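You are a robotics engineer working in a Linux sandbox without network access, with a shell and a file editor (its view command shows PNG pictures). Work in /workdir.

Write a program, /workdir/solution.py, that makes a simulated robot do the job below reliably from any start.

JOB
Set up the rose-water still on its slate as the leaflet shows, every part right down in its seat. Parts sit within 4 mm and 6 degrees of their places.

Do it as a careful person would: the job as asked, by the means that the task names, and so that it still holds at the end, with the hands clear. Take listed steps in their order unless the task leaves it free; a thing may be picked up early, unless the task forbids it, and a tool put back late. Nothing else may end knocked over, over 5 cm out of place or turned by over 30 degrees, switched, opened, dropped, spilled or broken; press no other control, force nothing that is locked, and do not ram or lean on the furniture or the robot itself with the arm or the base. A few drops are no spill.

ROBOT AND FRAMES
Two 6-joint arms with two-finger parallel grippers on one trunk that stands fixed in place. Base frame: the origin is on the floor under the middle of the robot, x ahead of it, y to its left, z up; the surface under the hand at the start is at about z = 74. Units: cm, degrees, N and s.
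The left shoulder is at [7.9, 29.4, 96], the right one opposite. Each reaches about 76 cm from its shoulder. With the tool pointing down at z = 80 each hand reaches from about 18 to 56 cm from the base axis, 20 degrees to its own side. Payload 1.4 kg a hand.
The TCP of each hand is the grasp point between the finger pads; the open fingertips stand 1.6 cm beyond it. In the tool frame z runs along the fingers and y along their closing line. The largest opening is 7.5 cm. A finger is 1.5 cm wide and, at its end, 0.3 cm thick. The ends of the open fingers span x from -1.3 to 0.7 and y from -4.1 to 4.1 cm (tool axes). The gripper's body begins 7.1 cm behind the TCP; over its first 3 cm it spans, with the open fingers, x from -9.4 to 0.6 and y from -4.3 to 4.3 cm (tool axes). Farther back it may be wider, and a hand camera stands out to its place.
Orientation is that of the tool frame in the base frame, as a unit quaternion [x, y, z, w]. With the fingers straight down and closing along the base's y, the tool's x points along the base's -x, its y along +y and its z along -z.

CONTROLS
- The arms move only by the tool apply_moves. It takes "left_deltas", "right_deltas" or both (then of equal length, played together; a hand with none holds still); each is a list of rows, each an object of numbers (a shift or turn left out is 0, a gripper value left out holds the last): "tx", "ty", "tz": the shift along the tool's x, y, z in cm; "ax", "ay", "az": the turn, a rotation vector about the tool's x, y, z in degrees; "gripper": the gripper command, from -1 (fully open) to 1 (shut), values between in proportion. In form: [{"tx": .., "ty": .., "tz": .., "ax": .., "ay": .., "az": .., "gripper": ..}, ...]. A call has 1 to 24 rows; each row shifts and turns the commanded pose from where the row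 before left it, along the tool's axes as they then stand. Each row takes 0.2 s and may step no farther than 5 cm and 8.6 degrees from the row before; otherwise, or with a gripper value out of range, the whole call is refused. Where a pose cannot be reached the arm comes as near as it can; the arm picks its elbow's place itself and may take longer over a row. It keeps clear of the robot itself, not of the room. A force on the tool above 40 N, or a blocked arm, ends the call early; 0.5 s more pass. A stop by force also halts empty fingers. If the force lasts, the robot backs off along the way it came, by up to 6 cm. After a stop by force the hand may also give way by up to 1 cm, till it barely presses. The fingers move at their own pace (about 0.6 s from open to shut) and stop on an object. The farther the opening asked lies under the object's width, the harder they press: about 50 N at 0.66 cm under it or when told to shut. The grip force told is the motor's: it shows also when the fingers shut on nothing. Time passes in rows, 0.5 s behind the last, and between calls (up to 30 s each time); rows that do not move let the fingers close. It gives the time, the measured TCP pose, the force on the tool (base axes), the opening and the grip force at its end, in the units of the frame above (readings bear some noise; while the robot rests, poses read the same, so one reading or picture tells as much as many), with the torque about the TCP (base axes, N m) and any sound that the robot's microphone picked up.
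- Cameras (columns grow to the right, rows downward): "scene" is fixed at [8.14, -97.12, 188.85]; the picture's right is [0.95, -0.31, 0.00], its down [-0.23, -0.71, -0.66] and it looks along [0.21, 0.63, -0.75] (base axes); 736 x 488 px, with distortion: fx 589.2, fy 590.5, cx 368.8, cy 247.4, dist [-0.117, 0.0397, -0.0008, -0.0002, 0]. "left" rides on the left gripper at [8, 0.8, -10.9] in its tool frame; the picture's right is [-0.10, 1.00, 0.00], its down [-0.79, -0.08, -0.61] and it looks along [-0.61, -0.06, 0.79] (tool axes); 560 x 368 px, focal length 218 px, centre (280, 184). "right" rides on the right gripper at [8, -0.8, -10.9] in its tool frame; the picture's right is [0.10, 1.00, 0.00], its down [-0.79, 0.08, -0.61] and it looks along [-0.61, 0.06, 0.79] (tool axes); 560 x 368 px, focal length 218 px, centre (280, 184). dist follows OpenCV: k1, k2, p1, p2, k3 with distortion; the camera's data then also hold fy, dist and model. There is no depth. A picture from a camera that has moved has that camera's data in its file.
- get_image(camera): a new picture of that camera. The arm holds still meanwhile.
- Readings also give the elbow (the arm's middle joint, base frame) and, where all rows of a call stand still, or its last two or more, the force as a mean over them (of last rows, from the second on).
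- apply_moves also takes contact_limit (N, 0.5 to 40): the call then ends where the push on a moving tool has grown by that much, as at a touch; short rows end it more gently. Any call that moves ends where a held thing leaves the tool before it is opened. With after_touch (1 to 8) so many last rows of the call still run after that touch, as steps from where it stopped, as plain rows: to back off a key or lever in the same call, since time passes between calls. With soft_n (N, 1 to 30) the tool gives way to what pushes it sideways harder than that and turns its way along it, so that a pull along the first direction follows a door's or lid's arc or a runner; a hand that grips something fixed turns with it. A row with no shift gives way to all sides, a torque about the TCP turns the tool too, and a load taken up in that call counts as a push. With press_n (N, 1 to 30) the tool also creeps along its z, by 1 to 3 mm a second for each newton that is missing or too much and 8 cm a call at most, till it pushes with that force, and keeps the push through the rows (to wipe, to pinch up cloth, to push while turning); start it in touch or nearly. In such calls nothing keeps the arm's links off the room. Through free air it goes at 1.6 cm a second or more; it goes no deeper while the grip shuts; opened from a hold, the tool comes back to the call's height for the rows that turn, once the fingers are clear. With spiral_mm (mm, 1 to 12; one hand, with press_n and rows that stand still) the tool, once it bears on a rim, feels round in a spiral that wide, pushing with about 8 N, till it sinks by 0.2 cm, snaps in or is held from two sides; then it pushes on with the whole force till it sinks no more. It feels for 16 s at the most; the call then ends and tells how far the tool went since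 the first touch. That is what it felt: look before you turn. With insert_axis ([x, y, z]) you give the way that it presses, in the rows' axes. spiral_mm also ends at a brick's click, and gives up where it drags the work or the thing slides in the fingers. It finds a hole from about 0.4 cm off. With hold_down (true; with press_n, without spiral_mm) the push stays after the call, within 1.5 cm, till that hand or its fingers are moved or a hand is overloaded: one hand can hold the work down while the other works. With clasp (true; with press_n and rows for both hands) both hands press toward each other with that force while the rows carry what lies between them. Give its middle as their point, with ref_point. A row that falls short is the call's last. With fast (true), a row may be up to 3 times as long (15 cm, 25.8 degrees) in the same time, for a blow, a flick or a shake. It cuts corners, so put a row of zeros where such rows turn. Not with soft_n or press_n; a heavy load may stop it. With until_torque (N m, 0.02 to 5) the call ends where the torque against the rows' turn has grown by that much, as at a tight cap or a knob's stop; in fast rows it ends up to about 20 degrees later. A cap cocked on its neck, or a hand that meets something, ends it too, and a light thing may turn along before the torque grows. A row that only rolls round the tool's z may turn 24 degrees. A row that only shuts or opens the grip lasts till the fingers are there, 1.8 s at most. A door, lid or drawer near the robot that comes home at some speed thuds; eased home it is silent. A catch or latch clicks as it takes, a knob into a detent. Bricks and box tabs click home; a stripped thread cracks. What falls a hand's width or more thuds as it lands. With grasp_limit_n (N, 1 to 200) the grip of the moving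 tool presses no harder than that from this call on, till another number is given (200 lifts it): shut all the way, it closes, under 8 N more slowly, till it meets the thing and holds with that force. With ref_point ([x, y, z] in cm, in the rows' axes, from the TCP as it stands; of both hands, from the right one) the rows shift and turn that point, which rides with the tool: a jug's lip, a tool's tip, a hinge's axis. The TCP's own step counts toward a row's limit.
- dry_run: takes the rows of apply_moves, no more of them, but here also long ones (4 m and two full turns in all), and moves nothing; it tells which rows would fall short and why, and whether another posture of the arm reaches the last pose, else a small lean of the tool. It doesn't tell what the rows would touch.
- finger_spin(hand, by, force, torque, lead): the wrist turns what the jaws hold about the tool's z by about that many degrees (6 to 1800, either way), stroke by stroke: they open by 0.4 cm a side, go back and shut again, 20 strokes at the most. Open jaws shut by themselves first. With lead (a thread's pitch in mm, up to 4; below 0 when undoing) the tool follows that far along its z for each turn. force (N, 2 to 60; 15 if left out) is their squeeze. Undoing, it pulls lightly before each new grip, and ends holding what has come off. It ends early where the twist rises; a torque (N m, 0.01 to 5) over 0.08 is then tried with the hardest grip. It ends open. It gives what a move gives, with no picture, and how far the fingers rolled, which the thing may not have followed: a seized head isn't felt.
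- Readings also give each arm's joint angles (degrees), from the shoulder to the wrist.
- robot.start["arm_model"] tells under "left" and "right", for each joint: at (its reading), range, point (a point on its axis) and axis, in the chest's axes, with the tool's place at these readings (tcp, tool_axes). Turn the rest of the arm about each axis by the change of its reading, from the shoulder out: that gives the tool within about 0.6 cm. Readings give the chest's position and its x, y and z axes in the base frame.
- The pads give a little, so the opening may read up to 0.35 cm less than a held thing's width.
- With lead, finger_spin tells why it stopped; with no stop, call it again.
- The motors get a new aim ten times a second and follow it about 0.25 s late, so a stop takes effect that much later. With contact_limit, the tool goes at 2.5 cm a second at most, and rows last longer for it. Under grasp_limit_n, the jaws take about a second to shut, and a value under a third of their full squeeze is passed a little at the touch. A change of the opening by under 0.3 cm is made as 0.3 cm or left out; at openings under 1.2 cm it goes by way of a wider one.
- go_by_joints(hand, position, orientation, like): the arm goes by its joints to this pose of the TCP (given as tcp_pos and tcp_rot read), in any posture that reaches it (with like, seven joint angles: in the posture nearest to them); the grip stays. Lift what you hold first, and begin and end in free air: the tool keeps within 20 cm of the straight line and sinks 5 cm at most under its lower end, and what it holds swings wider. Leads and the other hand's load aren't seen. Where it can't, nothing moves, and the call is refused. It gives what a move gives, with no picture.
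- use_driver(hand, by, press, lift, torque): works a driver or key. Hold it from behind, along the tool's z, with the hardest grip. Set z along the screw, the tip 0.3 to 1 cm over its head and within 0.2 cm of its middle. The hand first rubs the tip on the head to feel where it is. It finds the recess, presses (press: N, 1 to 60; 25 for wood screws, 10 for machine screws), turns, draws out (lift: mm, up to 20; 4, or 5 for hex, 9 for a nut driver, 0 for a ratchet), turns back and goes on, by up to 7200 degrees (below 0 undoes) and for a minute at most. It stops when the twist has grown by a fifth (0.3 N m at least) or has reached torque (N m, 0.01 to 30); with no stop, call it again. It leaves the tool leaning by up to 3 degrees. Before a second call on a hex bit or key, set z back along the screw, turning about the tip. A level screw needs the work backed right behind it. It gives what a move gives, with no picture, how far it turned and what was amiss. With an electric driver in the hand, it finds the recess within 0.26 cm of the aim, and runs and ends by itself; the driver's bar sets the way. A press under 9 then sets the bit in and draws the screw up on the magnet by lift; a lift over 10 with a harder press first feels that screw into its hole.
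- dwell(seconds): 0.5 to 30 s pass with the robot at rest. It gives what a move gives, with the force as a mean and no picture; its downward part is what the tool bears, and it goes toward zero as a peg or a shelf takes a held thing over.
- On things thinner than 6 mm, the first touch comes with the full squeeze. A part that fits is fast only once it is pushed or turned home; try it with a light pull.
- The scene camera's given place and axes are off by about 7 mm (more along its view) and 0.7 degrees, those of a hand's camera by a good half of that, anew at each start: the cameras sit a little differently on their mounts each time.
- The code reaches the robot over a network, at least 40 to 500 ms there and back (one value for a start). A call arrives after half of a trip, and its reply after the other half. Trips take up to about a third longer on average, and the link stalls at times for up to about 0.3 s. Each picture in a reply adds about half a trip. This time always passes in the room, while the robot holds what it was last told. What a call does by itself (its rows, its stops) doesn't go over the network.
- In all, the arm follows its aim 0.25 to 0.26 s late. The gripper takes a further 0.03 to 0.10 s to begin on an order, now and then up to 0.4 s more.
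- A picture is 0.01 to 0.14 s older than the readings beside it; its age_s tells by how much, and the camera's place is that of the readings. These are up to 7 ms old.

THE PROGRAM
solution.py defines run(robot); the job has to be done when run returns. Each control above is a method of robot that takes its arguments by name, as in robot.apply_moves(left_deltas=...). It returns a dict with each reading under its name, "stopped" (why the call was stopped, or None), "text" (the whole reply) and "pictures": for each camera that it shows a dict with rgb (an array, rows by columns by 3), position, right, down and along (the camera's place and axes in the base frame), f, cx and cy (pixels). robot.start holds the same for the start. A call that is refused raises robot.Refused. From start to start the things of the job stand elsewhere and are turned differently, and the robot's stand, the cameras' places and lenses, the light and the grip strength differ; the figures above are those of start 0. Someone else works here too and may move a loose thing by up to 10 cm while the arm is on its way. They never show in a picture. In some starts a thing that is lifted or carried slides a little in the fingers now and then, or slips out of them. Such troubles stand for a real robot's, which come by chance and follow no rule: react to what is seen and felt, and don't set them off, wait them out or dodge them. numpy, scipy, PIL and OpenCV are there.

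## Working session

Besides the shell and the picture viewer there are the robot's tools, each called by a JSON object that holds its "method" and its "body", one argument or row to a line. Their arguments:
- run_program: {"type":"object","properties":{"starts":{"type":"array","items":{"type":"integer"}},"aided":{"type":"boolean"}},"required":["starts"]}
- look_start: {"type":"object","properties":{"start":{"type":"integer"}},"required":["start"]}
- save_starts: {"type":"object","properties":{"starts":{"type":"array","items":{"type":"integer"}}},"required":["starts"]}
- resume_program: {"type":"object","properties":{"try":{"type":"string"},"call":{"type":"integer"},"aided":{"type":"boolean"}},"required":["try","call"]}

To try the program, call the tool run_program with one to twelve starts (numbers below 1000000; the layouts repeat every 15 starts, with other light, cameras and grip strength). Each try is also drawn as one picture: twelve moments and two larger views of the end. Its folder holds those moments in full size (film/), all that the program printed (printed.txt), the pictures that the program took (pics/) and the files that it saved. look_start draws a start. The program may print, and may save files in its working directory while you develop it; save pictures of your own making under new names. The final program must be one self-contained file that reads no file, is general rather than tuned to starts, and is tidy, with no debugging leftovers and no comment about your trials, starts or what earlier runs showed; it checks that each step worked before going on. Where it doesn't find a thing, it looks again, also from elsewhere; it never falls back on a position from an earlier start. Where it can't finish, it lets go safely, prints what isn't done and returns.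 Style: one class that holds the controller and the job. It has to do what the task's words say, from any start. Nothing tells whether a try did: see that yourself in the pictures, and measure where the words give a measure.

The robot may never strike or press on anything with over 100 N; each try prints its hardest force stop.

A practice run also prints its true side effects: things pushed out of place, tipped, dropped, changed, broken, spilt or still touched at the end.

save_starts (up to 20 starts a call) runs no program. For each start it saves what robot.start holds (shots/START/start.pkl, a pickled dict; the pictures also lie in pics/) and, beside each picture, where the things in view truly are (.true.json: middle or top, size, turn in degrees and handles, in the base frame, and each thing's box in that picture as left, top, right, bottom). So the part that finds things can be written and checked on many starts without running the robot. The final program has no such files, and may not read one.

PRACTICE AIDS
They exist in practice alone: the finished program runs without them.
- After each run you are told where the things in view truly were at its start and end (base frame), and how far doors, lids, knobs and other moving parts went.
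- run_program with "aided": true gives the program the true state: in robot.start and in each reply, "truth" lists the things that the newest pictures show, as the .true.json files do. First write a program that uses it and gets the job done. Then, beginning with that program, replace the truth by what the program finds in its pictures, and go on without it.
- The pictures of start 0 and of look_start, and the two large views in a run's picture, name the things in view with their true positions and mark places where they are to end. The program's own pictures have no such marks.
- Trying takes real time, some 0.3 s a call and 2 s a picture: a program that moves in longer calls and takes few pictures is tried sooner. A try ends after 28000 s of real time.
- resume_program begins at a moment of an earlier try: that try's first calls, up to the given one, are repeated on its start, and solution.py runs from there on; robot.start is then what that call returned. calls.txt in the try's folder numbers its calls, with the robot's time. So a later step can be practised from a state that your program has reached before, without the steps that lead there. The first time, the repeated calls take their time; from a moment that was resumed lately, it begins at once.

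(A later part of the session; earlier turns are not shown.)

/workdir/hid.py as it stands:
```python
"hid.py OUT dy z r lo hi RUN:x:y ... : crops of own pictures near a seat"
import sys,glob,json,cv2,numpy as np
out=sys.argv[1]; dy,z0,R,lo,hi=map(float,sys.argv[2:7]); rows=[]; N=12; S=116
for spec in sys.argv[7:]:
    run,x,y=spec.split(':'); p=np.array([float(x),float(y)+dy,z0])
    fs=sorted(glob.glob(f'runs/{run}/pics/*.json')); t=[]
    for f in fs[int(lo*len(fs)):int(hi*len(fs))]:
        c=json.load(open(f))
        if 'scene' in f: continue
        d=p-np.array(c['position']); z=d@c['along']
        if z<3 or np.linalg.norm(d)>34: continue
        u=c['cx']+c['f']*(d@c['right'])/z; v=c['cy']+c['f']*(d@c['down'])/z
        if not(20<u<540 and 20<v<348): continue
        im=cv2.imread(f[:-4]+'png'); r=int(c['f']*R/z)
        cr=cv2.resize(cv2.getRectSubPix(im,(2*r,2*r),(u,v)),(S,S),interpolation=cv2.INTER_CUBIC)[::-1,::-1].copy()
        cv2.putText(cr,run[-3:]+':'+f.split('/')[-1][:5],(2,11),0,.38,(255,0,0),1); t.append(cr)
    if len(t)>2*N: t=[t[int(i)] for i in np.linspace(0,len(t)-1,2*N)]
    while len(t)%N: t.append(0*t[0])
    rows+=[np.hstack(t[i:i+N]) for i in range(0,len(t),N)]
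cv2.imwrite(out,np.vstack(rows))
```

{"method": "run_program", "body": {
  "starts": [153,154,155,156,157,158]
}}

```text
start 153: the program ran to its end; ended at 1055 s after 527 calls; force stops 0; side effects: none; picture: runs/063_start153/film.png
truly, at the start (base frame, cm): spirit burner middle [38.4, 30.9, 75.6], turned -94.0 degrees; wick holder middle [63.3, -12.7, 77.9], turned -89.0 degrees; black stove ring middle [65.4, 35.2, 78.0], turned -88.0 degrees; copper boiler middle [47.7, 62.5, 78.4], turned 159.0 degrees; petal sieve middle [45.1, 40.3, 75.4], turned 127.0 degrees; petal column middle [60.3, 47.9, 76.9], turned 118.0 degrees; copper helmet middle [33.6, 40.0, 77.4], turned -87.0 degrees; receiving bottle middle [36.9, -8.6, 77.3], turned 36.0 degrees; steel drip cone middle [71.1, -21.8, 75.9], turned -108.0 degrees; black tripod middle [50.8, -35.8, 79.9], turned -42.0 degrees; cooler pot middle [49.1, -13.4, 77.8], turned -167.0 degrees; cooling coil middle [67.2, -46.8, 78.3], turned -88.0 degrees; vapour pipe middle [36.8, 13.0, 79.7], turned -102.0 degrees; dial thermometer middle [37.0, -19.4, 75.5], turned -143.0 degrees; stepped rest middle [36.8, 12.9, 77.4], turned -102.0 degrees; slate base middle [54.8, 10.0, 75.3], turned -90.0 degrees
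truly, at the end (base frame, cm): black stove ring middle [54.8, 17.5, 79.8], turned -119.0 degrees; copper boiler middle [54.7, 17.6, 87.2], turned 91.0 degrees; petal column middle [54.7, 17.6, 93.7], turned 88.0 degrees; copper helmet middle [54.7, 17.5, 99.2], turned -134.0 degrees; receiving bottle middle [54.9, 1.5, 79.1], turned 55.0 degrees; black tripod middle [54.8, 1.5, 81.7], turned 30.0 degrees; cooler pot middle [54.7, 1.5, 90.8], turned -173.0 degrees; cooling coil middle [54.7, 1.6, 91.7], turned 130.0 degrees; vapour pipe middle [54.7, 9.5, 101.5], turned -90.0 degrees; dial thermometer middle [54.6, 17.5, 106.6], turned -93.0 degrees; stepped rest middle [36.5, 13.0, 77.4], turned -103.0 degrees
Setback: the left arm was stopped: stopped in row 12 (left hand): the held thing left the tool; the commanded pose is now the measured one.
Setback: the black stove ring isn't where it was.
Setback: the copper boiler isn't where it was.
The still is set up.

start 154: the program ran to its end; ended at 1063 s after 582 calls; force stops 0; side effects: none; picture: runs/063_start154/film.png
truly, at the start (base frame, cm): spirit burner middle [37.7, 3.1, 75.6], turned -111.0 degrees; wick holder middle [64.8, -35.7, 77.9], turned -93.0 degrees; black stove ring middle [66.6, 18.6, 78.0], turned -88.0 degrees; copper boiler middle [55.3, 39.6, 78.4], turned 41.0 degrees; petal sieve middle [52.6, 22.3, 75.4], turned 173.0 degrees; petal column middle [56.0, 13.7, 76.9], turned -86.0 degrees; copper helmet middle [42.1, 18.5, 77.4], turned 109.0 degrees; receiving bottle middle [47.7, -22.2, 77.3], turned 24.0 degrees; steel drip cone middle [73.5, -15.0, 75.9], turned 73.0 degrees; black tripod middle [48.0, -52.0, 79.9], turned -150.0 degrees; cooler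 pot middle [53.5, -34.9, 77.8], turned -98.0 degrees; cooling coil middle [38.7, -39.0, 79.9], turned 92.0 degrees; vapour pipe middle [39.4, -18.3, 79.7], turned -82.0 degrees; dial thermometer middle [73.6, -52.5, 75.5], turned 156.0 degrees; stepped rest middle [39.4, -18.3, 77.4], turned -82.0 degrees
truly, at the end (base frame, cm): spirit burner middle [59.8, -2.5, 77.4], turned -123.0 degrees; black stove ring middle [59.7, -2.5, 79.8], turned -106.0 degrees; copper boiler middle [59.7, -2.5, 87.2], turned -94.0 degrees; petal column middle [59.8, -2.5, 93.7], turned -79.0 degrees; copper helmet middle [59.8, -2.5, 99.2], turned 102.0 degrees; receiving bottle middle [59.8, -18.5, 79.1], turned 23.0 degrees; steel drip cone middle [59.8, -18.5, 82.5], turned 54.0 degrees; black tripod middle [59.8, -18.6, 81.7], turned -90.0 degrees; cooler pot middle [59.8, -18.6, 90.8], turned -62.0 degrees; cooling coil middle [59.9, -18.6, 91.7], turned 126.0 degrees; vapour pipe middle [59.8, -10.5, 101.5], turned -90.0 degrees; dial thermometer middle [59.8, -2.5, 106.6], turned -135.0 degrees; stepped rest middle [39.3, -18.3, 77.4], turned -82.0 degrees; drilled rest middle [64.4, -45.4, 75.7], turned -92.0 degrees
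Setback: the stepped rest isn't where it was.
Setback: the stepped rest isn't where it was.
Setback: the copper boiler isn't where it was.
Setback: the right arm was stopped: stopped in row 5 (right hand): the held thing left the tool; the commanded pose is now the measured one.
The still is set up.

start 155: the program ran to its end; ended at 999 s after 505 calls; force stops 0; side effects: none; picture: runs/063_start155/film.png
truly, at the start (base frame, cm): spirit burner middle [32.9, 28.2, 75.6], turned -164.0 degrees; wick holder middle [61.8, -32.0, 77.9], turned -90.0 degrees; black stove ring middle [60.4, 14.4, 78.0], turned -122.0 degrees; copper boiler middle [55.1, 41.1, 78.4], turned -120.0 degrees; petal sieve middle [33.0, 7.2, 75.4], turned -18.0 degrees; petal column middle [68.9, -6.3, 76.9], turned 148.0 degrees; copper helmet middle [42.6, 24.3, 77.4], turned 64.0 degrees; receiving bottle middle [36.0, -48.0, 77.3], turned -149.0 degrees; steel drip cone middle [54.0, -29.9, 75.9], turned 106.0 degrees; black tripod middle [49.3, -44.9, 79.9], turned 41.0 degrees; cooler pot middle [34.5, -32.2, 77.8], turned -82.0 degrees; cooling coil middle [72.4, -41.7, 79.9], turned -94.0 degrees; vapour pipe middle [36.6, -14.6, 79.7], turned -107.0 degrees; dial thermometer middle [69.6, -32.5, 75.5], turned 68.0 degrees; stepped rest middle [36.6, -14.6, 77.4], turned -107.0 degrees; drilled rest middle [61.8, -41.7, 75.7], turned -90.0 degrees
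truly, at the end (base frame, cm): spirit burner middle [54.8, -2.4, 77.4], turned -156.0 degrees; black stove ring middle [54.8, -2.5, 79.8], turned -132.0 degrees; copper boiler middle [54.7, -2.6, 87.2], turned -92.0 degrees; petal column middle [54.7, -2.6, 93.7], turned 158.0 degrees; copper helmet middle [54.6, -2.6, 99.2], turned 28.0 degrees; receiving bottle middle [54.8, -18.4, 79.1], turned -109.0 degrees; steel drip cone middle [54.8, -18.4, 82.5], turned 137.0 degrees; black tripod middle [54.8, -18.5, 81.7], turned 30.0 degrees; cooler pot middle [54.9, -18.6, 90.8], turned -56.0 degrees; cooling coil middle [54.9, -18.5, 91.7], turned -74.0 degrees; vapour pipe middle [54.8, -10.5, 101.5], turned -89.0 degrees; dial thermometer middle [54.6, -2.5, 106.6], turned 98.0 degrees; stepped rest middle [36.5, -14.6, 77.4], turned -107.0 degrees; drilled rest middle [61.8, -41.7, 75.7], turned -90.0 degrees
Setback: the black stove ring isn't where it was.
The still is set up.

start 156: the program ran to its end; ended at 1051 s after 580 calls; force stops 0; side effects: none; picture: runs/063_start156/film.png
truly, at the start (base frame, cm): spirit burner middle [41.7, 10.6, 75.6], turned 176.0 degrees; wick holder middle [61.8, -27.0, 77.9], turned -90.0 degrees; black stove ring middle [59.1, 24.1, 78.0], turned -122.0 degrees; copper boiler middle [40.2, 33.6, 78.4], turned -1.0 degrees; petal sieve middle [60.9, 43.0, 75.4], turned -109.0 degrees; petal column middle [69.3, 5.0, 76.9], turned 83.0 degrees; copper helmet middle [44.1, 19.9, 77.4], turned -91.0 degrees; receiving bottle middle [48.9, -26.0, 77.3], turned 41.0 degrees; steel drip cone middle [70.0, -12.1, 75.9], turned 143.0 degrees; black tripod middle [46.0, -53.9, 79.9], turned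 40.0 degrees; cooler pot middle [32.8, -30.5, 77.8], turned 11.0 degrees; cooling coil middle [73.4, -42.5, 79.9], turned 117.0 degrees; vapour pipe middle [34.6, -7.8, 79.7], turned -87.0 degrees; dial thermometer middle [54.8, -36.6, 75.5], turned 32.0 degrees; stepped rest middle [34.6, -7.8, 77.4], turned -87.0 degrees; slate base middle [54.8, -5.0, 75.3], turned -90.0 degrees
truly, at the end (base frame, cm): black stove ring middle [54.8, 2.6, 79.8], turned -134.0 degrees; copper boiler middle [54.7, 2.6, 87.2], turned -91.0 degrees; petal column middle [54.7, 2.6, 93.7], turned 107.0 degrees; copper helmet middle [54.7, 2.6, 99.2], turned -110.0 degrees; receiving bottle middle [54.8, -13.4, 79.1], turned 69.0 degrees; steel drip cone middle [54.8, -13.4, 82.5], turned 143.0 degrees; black tripod middle [54.7, -13.5, 81.7], turned 150.0 degrees; cooler pot middle [54.8, -13.5, 90.8], turned 7.0 degrees; cooling coil middle [54.8, -13.5, 91.7], turned 141.0 degrees; vapour pipe middle [54.8, -5.4, 101.5], turned -90.0 degrees; dial thermometer middle [54.8, 2.6, 106.6], turned 75.0 degrees; drilled rest middle [61.8, -36.7, 75.7], turned -90.0 degrees; stepped rest middle [34.4, -7.9, 77.4], turned -88.0 degrees
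Setback: the receiving bottle isn't where it was.
Setback: the right arm was stopped: stopped in row 6 (right hand): the held thing left the tool; the commanded pose is now the measured one.
Setback: the dial thermometer can't be seated as it is held.
Setback: the dial thermometer can't be seated as it is held.
The still is set up.

start 157: the program ran to its end; ended at 926 s after 473 calls; force stops 0; side effects: none; picture: runs/063_start157/film.png
truly, at the start (base frame, cm): spirit burner middle [36.0, 17.9, 75.6], turned 101.0 degrees; wick holder middle [61.8, -27.0, 77.9], turned -90.0 degrees; black stove ring middle [62.7, 22.6, 78.0], turned -140.0 degrees; copper boiler middle [48.3, 47.3, 78.4], turned 175.0 degrees; petal sieve middle [48.4, 21.5, 75.4], turned -95.0 degrees; petal column middle [66.9, 42.1, 76.9], turned -106.0 degrees; copper helmet middle [37.7, 31.0, 77.4], turned 159.0 degrees; receiving bottle middle [40.7, -20.1, 77.3], turned -20.0 degrees; steel drip cone middle [70.8, -25.3, 75.9], turned 109.0 degrees; black tripod middle [49.2, -45.7, 79.9], turned 29.0 degrees; cooler pot middle [47.2, -31.6, 77.8], turned -72.0 degrees; cooling coil middle [72.1, -51.0, 79.9], turned 27.0 degrees; vapour pipe middle [35.9, -3.9, 79.7], turned -77.0 degrees; dial thermometer middle [33.4, -33.7, 75.5], turned 46.0 degrees; stepped rest middle [35.9, -3.9, 77.4], turned -77.0 degrees; drilled rest middle [61.8, -36.7, 75.7], turned -90.0 degrees
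truly, at the end (base frame, cm): black stove ring middle [54.9, 2.5, 79.8], turned -162.0 degrees; copper boiler middle [54.8, 2.6, 87.2], turned 91.0 degrees; petal column middle [54.8, 2.6, 93.7], turned -138.0 degrees; copper helmet middle [54.8, 2.6, 99.2], turned 139.0 degrees; receiving bottle middle [54.8, -13.4, 79.1], turned -14.0 degrees; steel drip cone middle [54.9, -13.5, 82.5], turned 139.0 degrees; black tripod middle [54.9, -13.5, 81.7], turned 30.0 degrees; cooler pot middle [55.0, -13.4, 90.8], turned -63.0 degrees; cooling coil middle [55.0, -13.4, 91.7], turned 61.0 degrees; vapour pipe middle [54.9, -5.5, 101.5], turned -89.0 degrees; dial thermometer middle [54.8, 2.5, 106.6], turned 87.0 degrees; drilled rest middle [61.8, -36.7, 75.7], turned -90.0 degrees
The still is set up.

start 158: the program ran to its end; ended at 1135 s after 527 calls; force stops 0; side effects: none; picture: runs/063_start158/film.png
truly, at the start (base frame, cm): spirit burner middle [40.0, 17.7, 75.6], turned -115.0 degrees; wick holder middle [73.6, -22.6, 77.9], turned -101.0 degrees; black stove ring middle [69.1, 25.7, 78.0], turned -68.0 degrees; copper boiler middle [52.4, 43.4, 78.4], turned -86.0 degrees; petal sieve middle [53.7, 22.3, 75.4], turned 174.0 degrees; petal column middle [39.8, 42.3, 76.9], turned -164.0 degrees; copper helmet middle [40.2, 27.4, 77.4], turned -82.0 degrees; receiving bottle middle [39.4, -19.1, 77.3], turned 116.0 degrees; steel drip cone middle [76.1, -39.6, 75.3], turned 71.0 degrees; black tripod middle [46.0, -44.9, 79.9], turned 84.0 degrees; cooler pot middle [44.1, -30.1, 77.8], turned -76.0 degrees; cooling coil middle [59.0, -48.0, 79.9], turned -99.0 degrees; vapour pipe middle [40.0, 0.5, 79.7], turned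 -86.0 degrees; dial thermometer middle [48.5, -10.5, 75.5], turned 76.0 degrees; stepped rest middle [40.0, 0.5, 77.4], turned -86.0 degrees; slate base middle [59.8, 0.0, 75.3], turned -90.0 degrees
truly, at the end (base frame, cm): black stove ring middle [59.8, 7.6, 79.8], turned -81.0 degrees; copper boiler middle [59.9, 7.6, 87.2], turned -91.0 degrees; petal column middle [59.9, 7.7, 93.7], turned 157.0 degrees; copper helmet middle [60.0, 7.7, 99.2], turned -102.0 degrees; receiving bottle middle [59.8, -8.4, 79.1], turned 126.0 degrees; steel drip cone middle [59.8, -8.5, 82.5], turned -160.0 degrees; black tripod middle [59.8, -8.4, 81.7], turned 150.0 degrees; cooler pot middle [59.8, -8.5, 90.8], turned -61.0 degrees; cooling coil middle [59.8, -8.4, 91.7], turned 147.0 degrees; vapour pipe middle [59.9, -0.4, 101.5], turned -90.0 degrees; dial thermometer middle [59.9, 7.7, 106.6], turned 77.0 degrees
The still is set up.
```

```bash
cd /workdir && cmp solution.py final_062.py && echo same && sed -e 's/if len(t)>2\*N: t=\[t\[int(i)\] for i in np.linspace(0,len(t)-1,2\*N)\]/if len(t)>N: t=[t[int(i)] for i in np.linspace(0,len(t)-1,N)]/; s/N=12; S=116/N=13; S=106/' hid.py > hid1.py && R="063_start153:54.8:10 063_start154:59.8:-10 063_start155:54.8:-10 063_start156:54.8:-5 063_start157:54.8:-5 063_start158:59.8:0 062_start159:59.8:-5 062_start160:54.8:-5 062_start161:54.8:10 062_start162:54.8:5 062_start163:54.8:5 062_start164:54.8:5"; python3 hid1.py v/a.png 7.5 79.4 4 0.2 0.5 $R; python3 hid1.py v/b.png 7.5 91 5 0.6 0.82 $R; python3 hid1.py v/c.png -8.5 82 5 0.33 0.6 $R; ls runs/063_start154 runs/063_start154/film
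```

```text
same
runs/063_start154:
calls.txt
film
film.png
pics
printed.txt
solution.py

runs/063_start154/film:
00_0s.png
01_41s.png
02_92s.png
03_136s.png
04_179s.png
05_259s.png
06_330s.png
07_459s.png
08_578s.png
09_796s.png
10_931s.png
11_1063s.png
```

View /workdir/v/a.png

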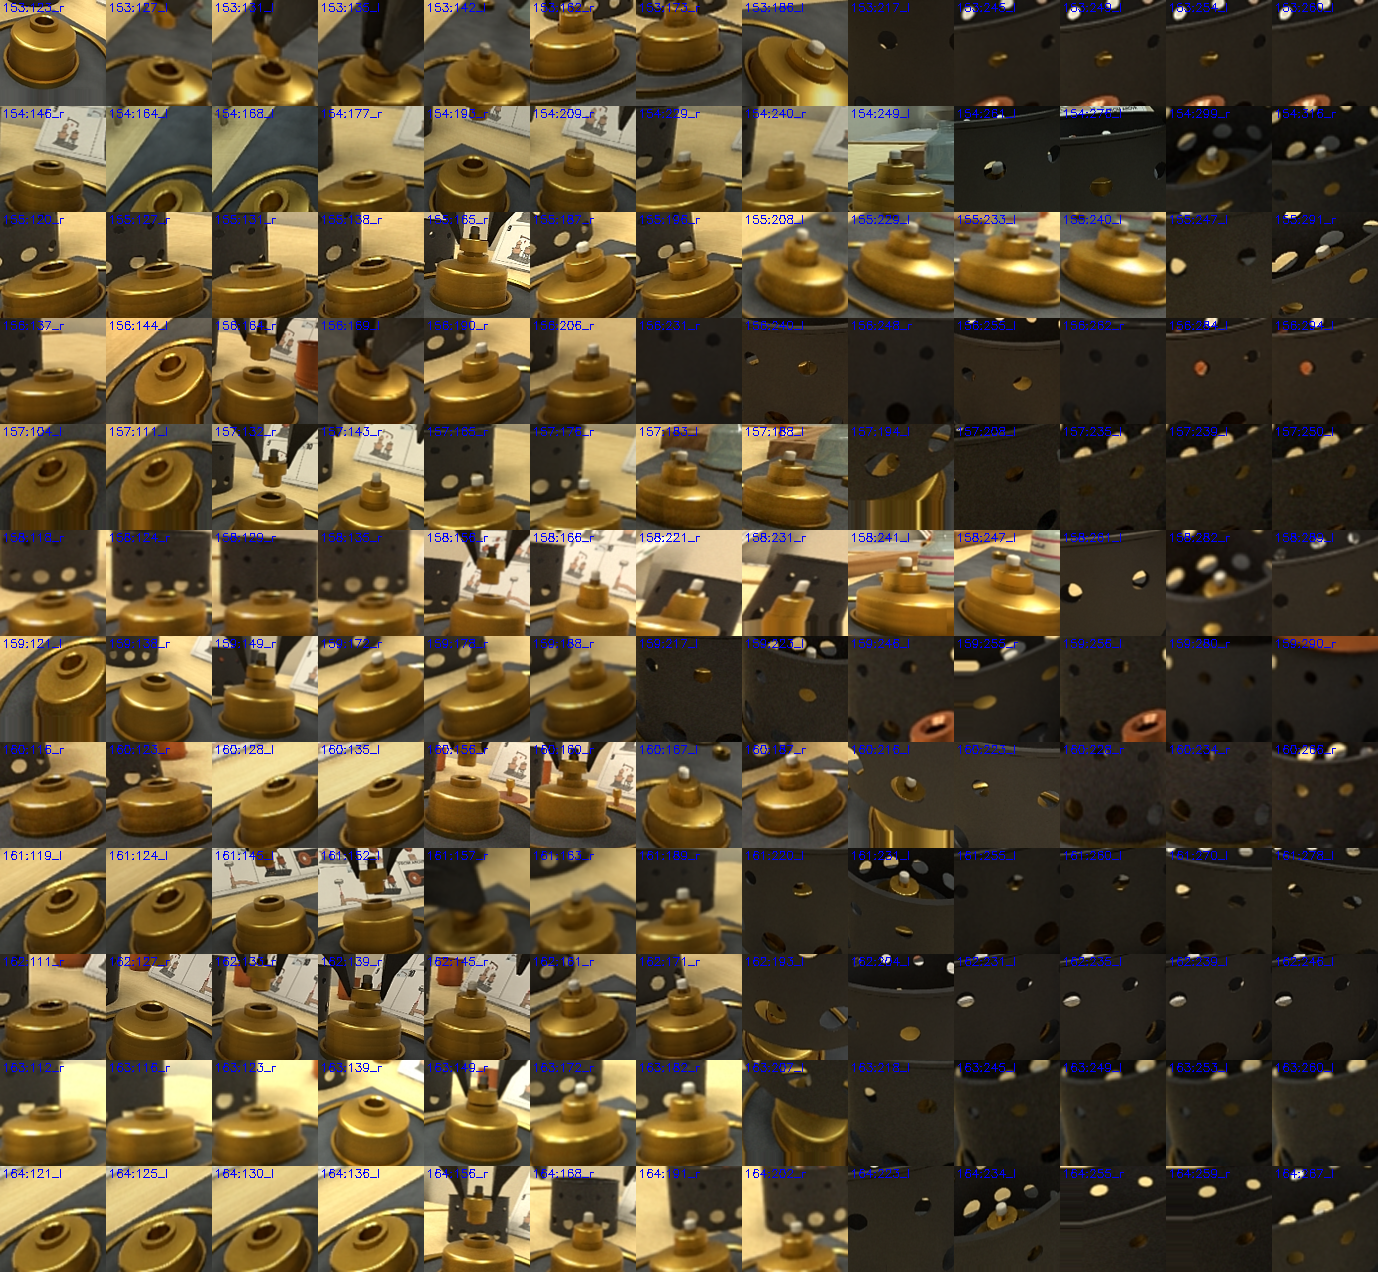

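View /workdir/v/b.png

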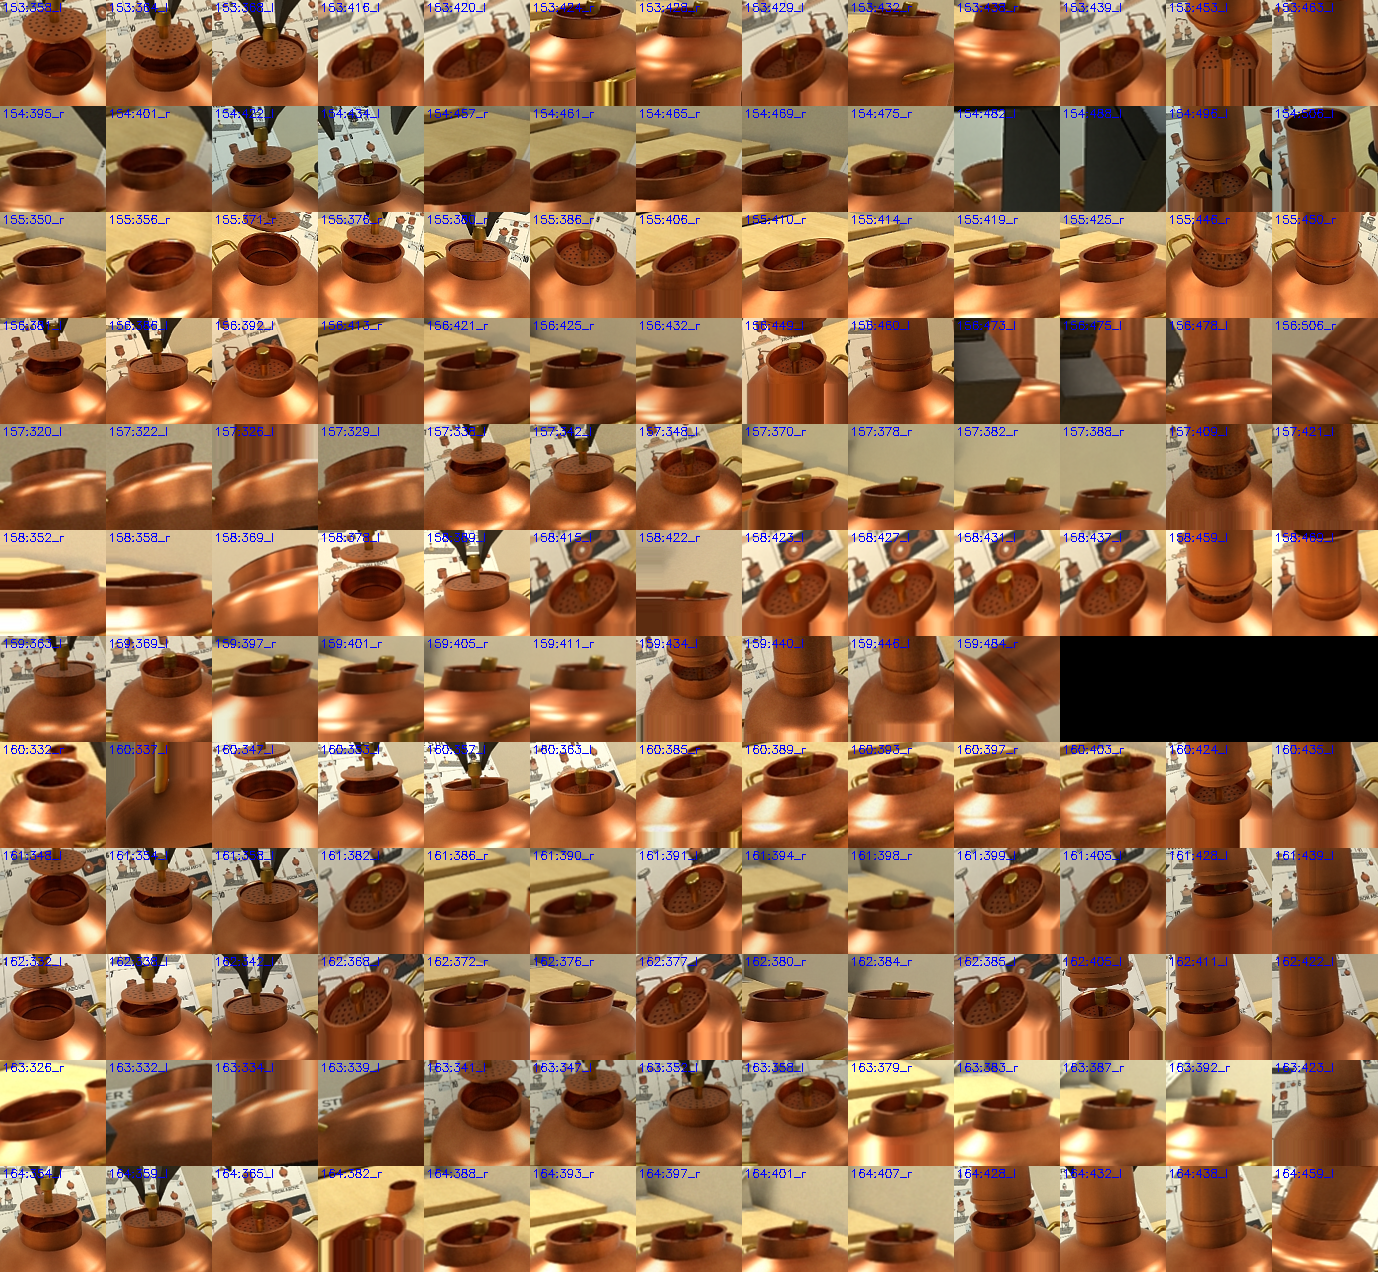

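View /workdir/v/c.png

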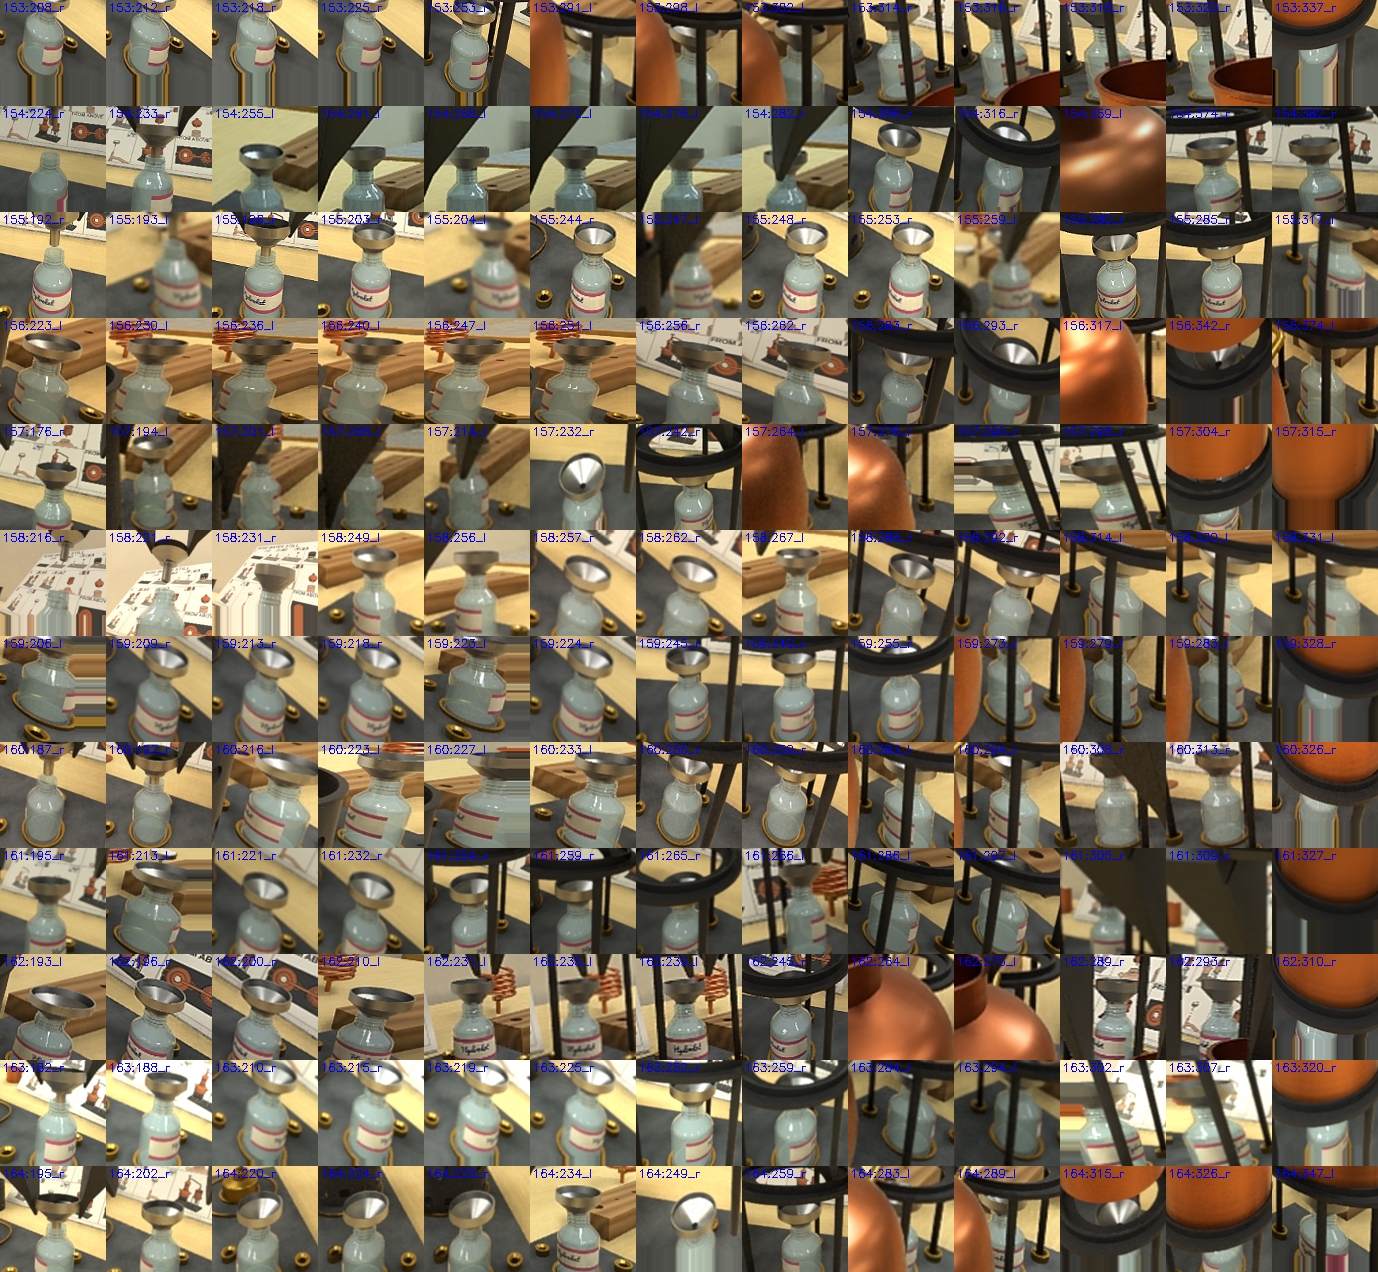

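```bash
cd /workdir && sed 's/N=12; S=116/N=7; S=190/' hid.py > hid2.py && python3 hid2.py v/c.png -8.5 84 8 0.3 0.6 063_start153:54.8:10 && cmp solution.py runs/063_start153/solution.py && cmp solution.py runs/062_start159/solution.py && echo "solution.py is the tested file"; grep -n "^import\|^from" solution.py; tail -4 solution.py
```

```text
solution.py is the tested file
8:from contextlib import suppress
9:from functools import partial
10:from types import SimpleNamespace as Record
12:import cv2
13:import numpy as np
14:from scipy.linalg import block_diag
15:from scipy.ndimage import maximum_filter1d
16:from scipy.sparse.csgraph import dijkstra
17:from scipy.spatial import ConvexHull, cKDTree
18:from scipy.spatial.transform import Rotation


def run(robot):
    StillBuilder(robot).work()
```

View /workdir/v/c.png

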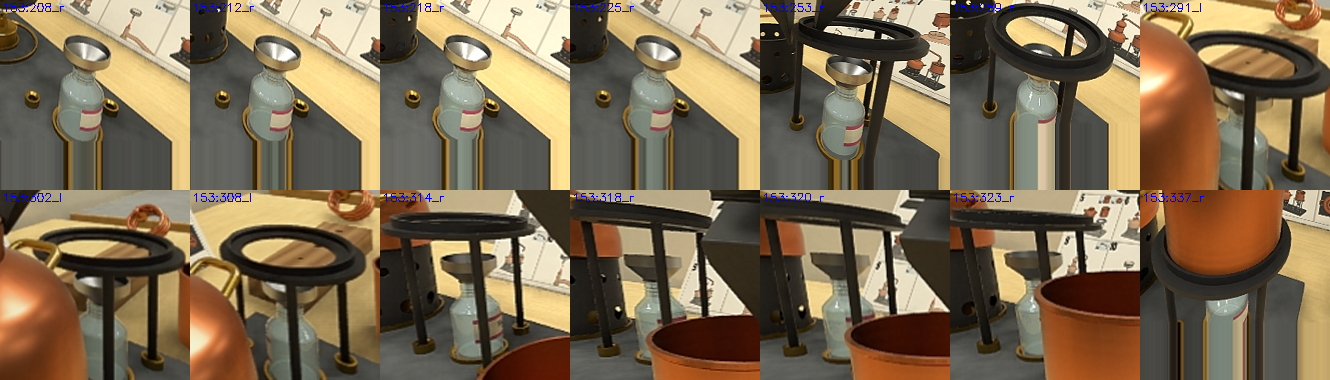

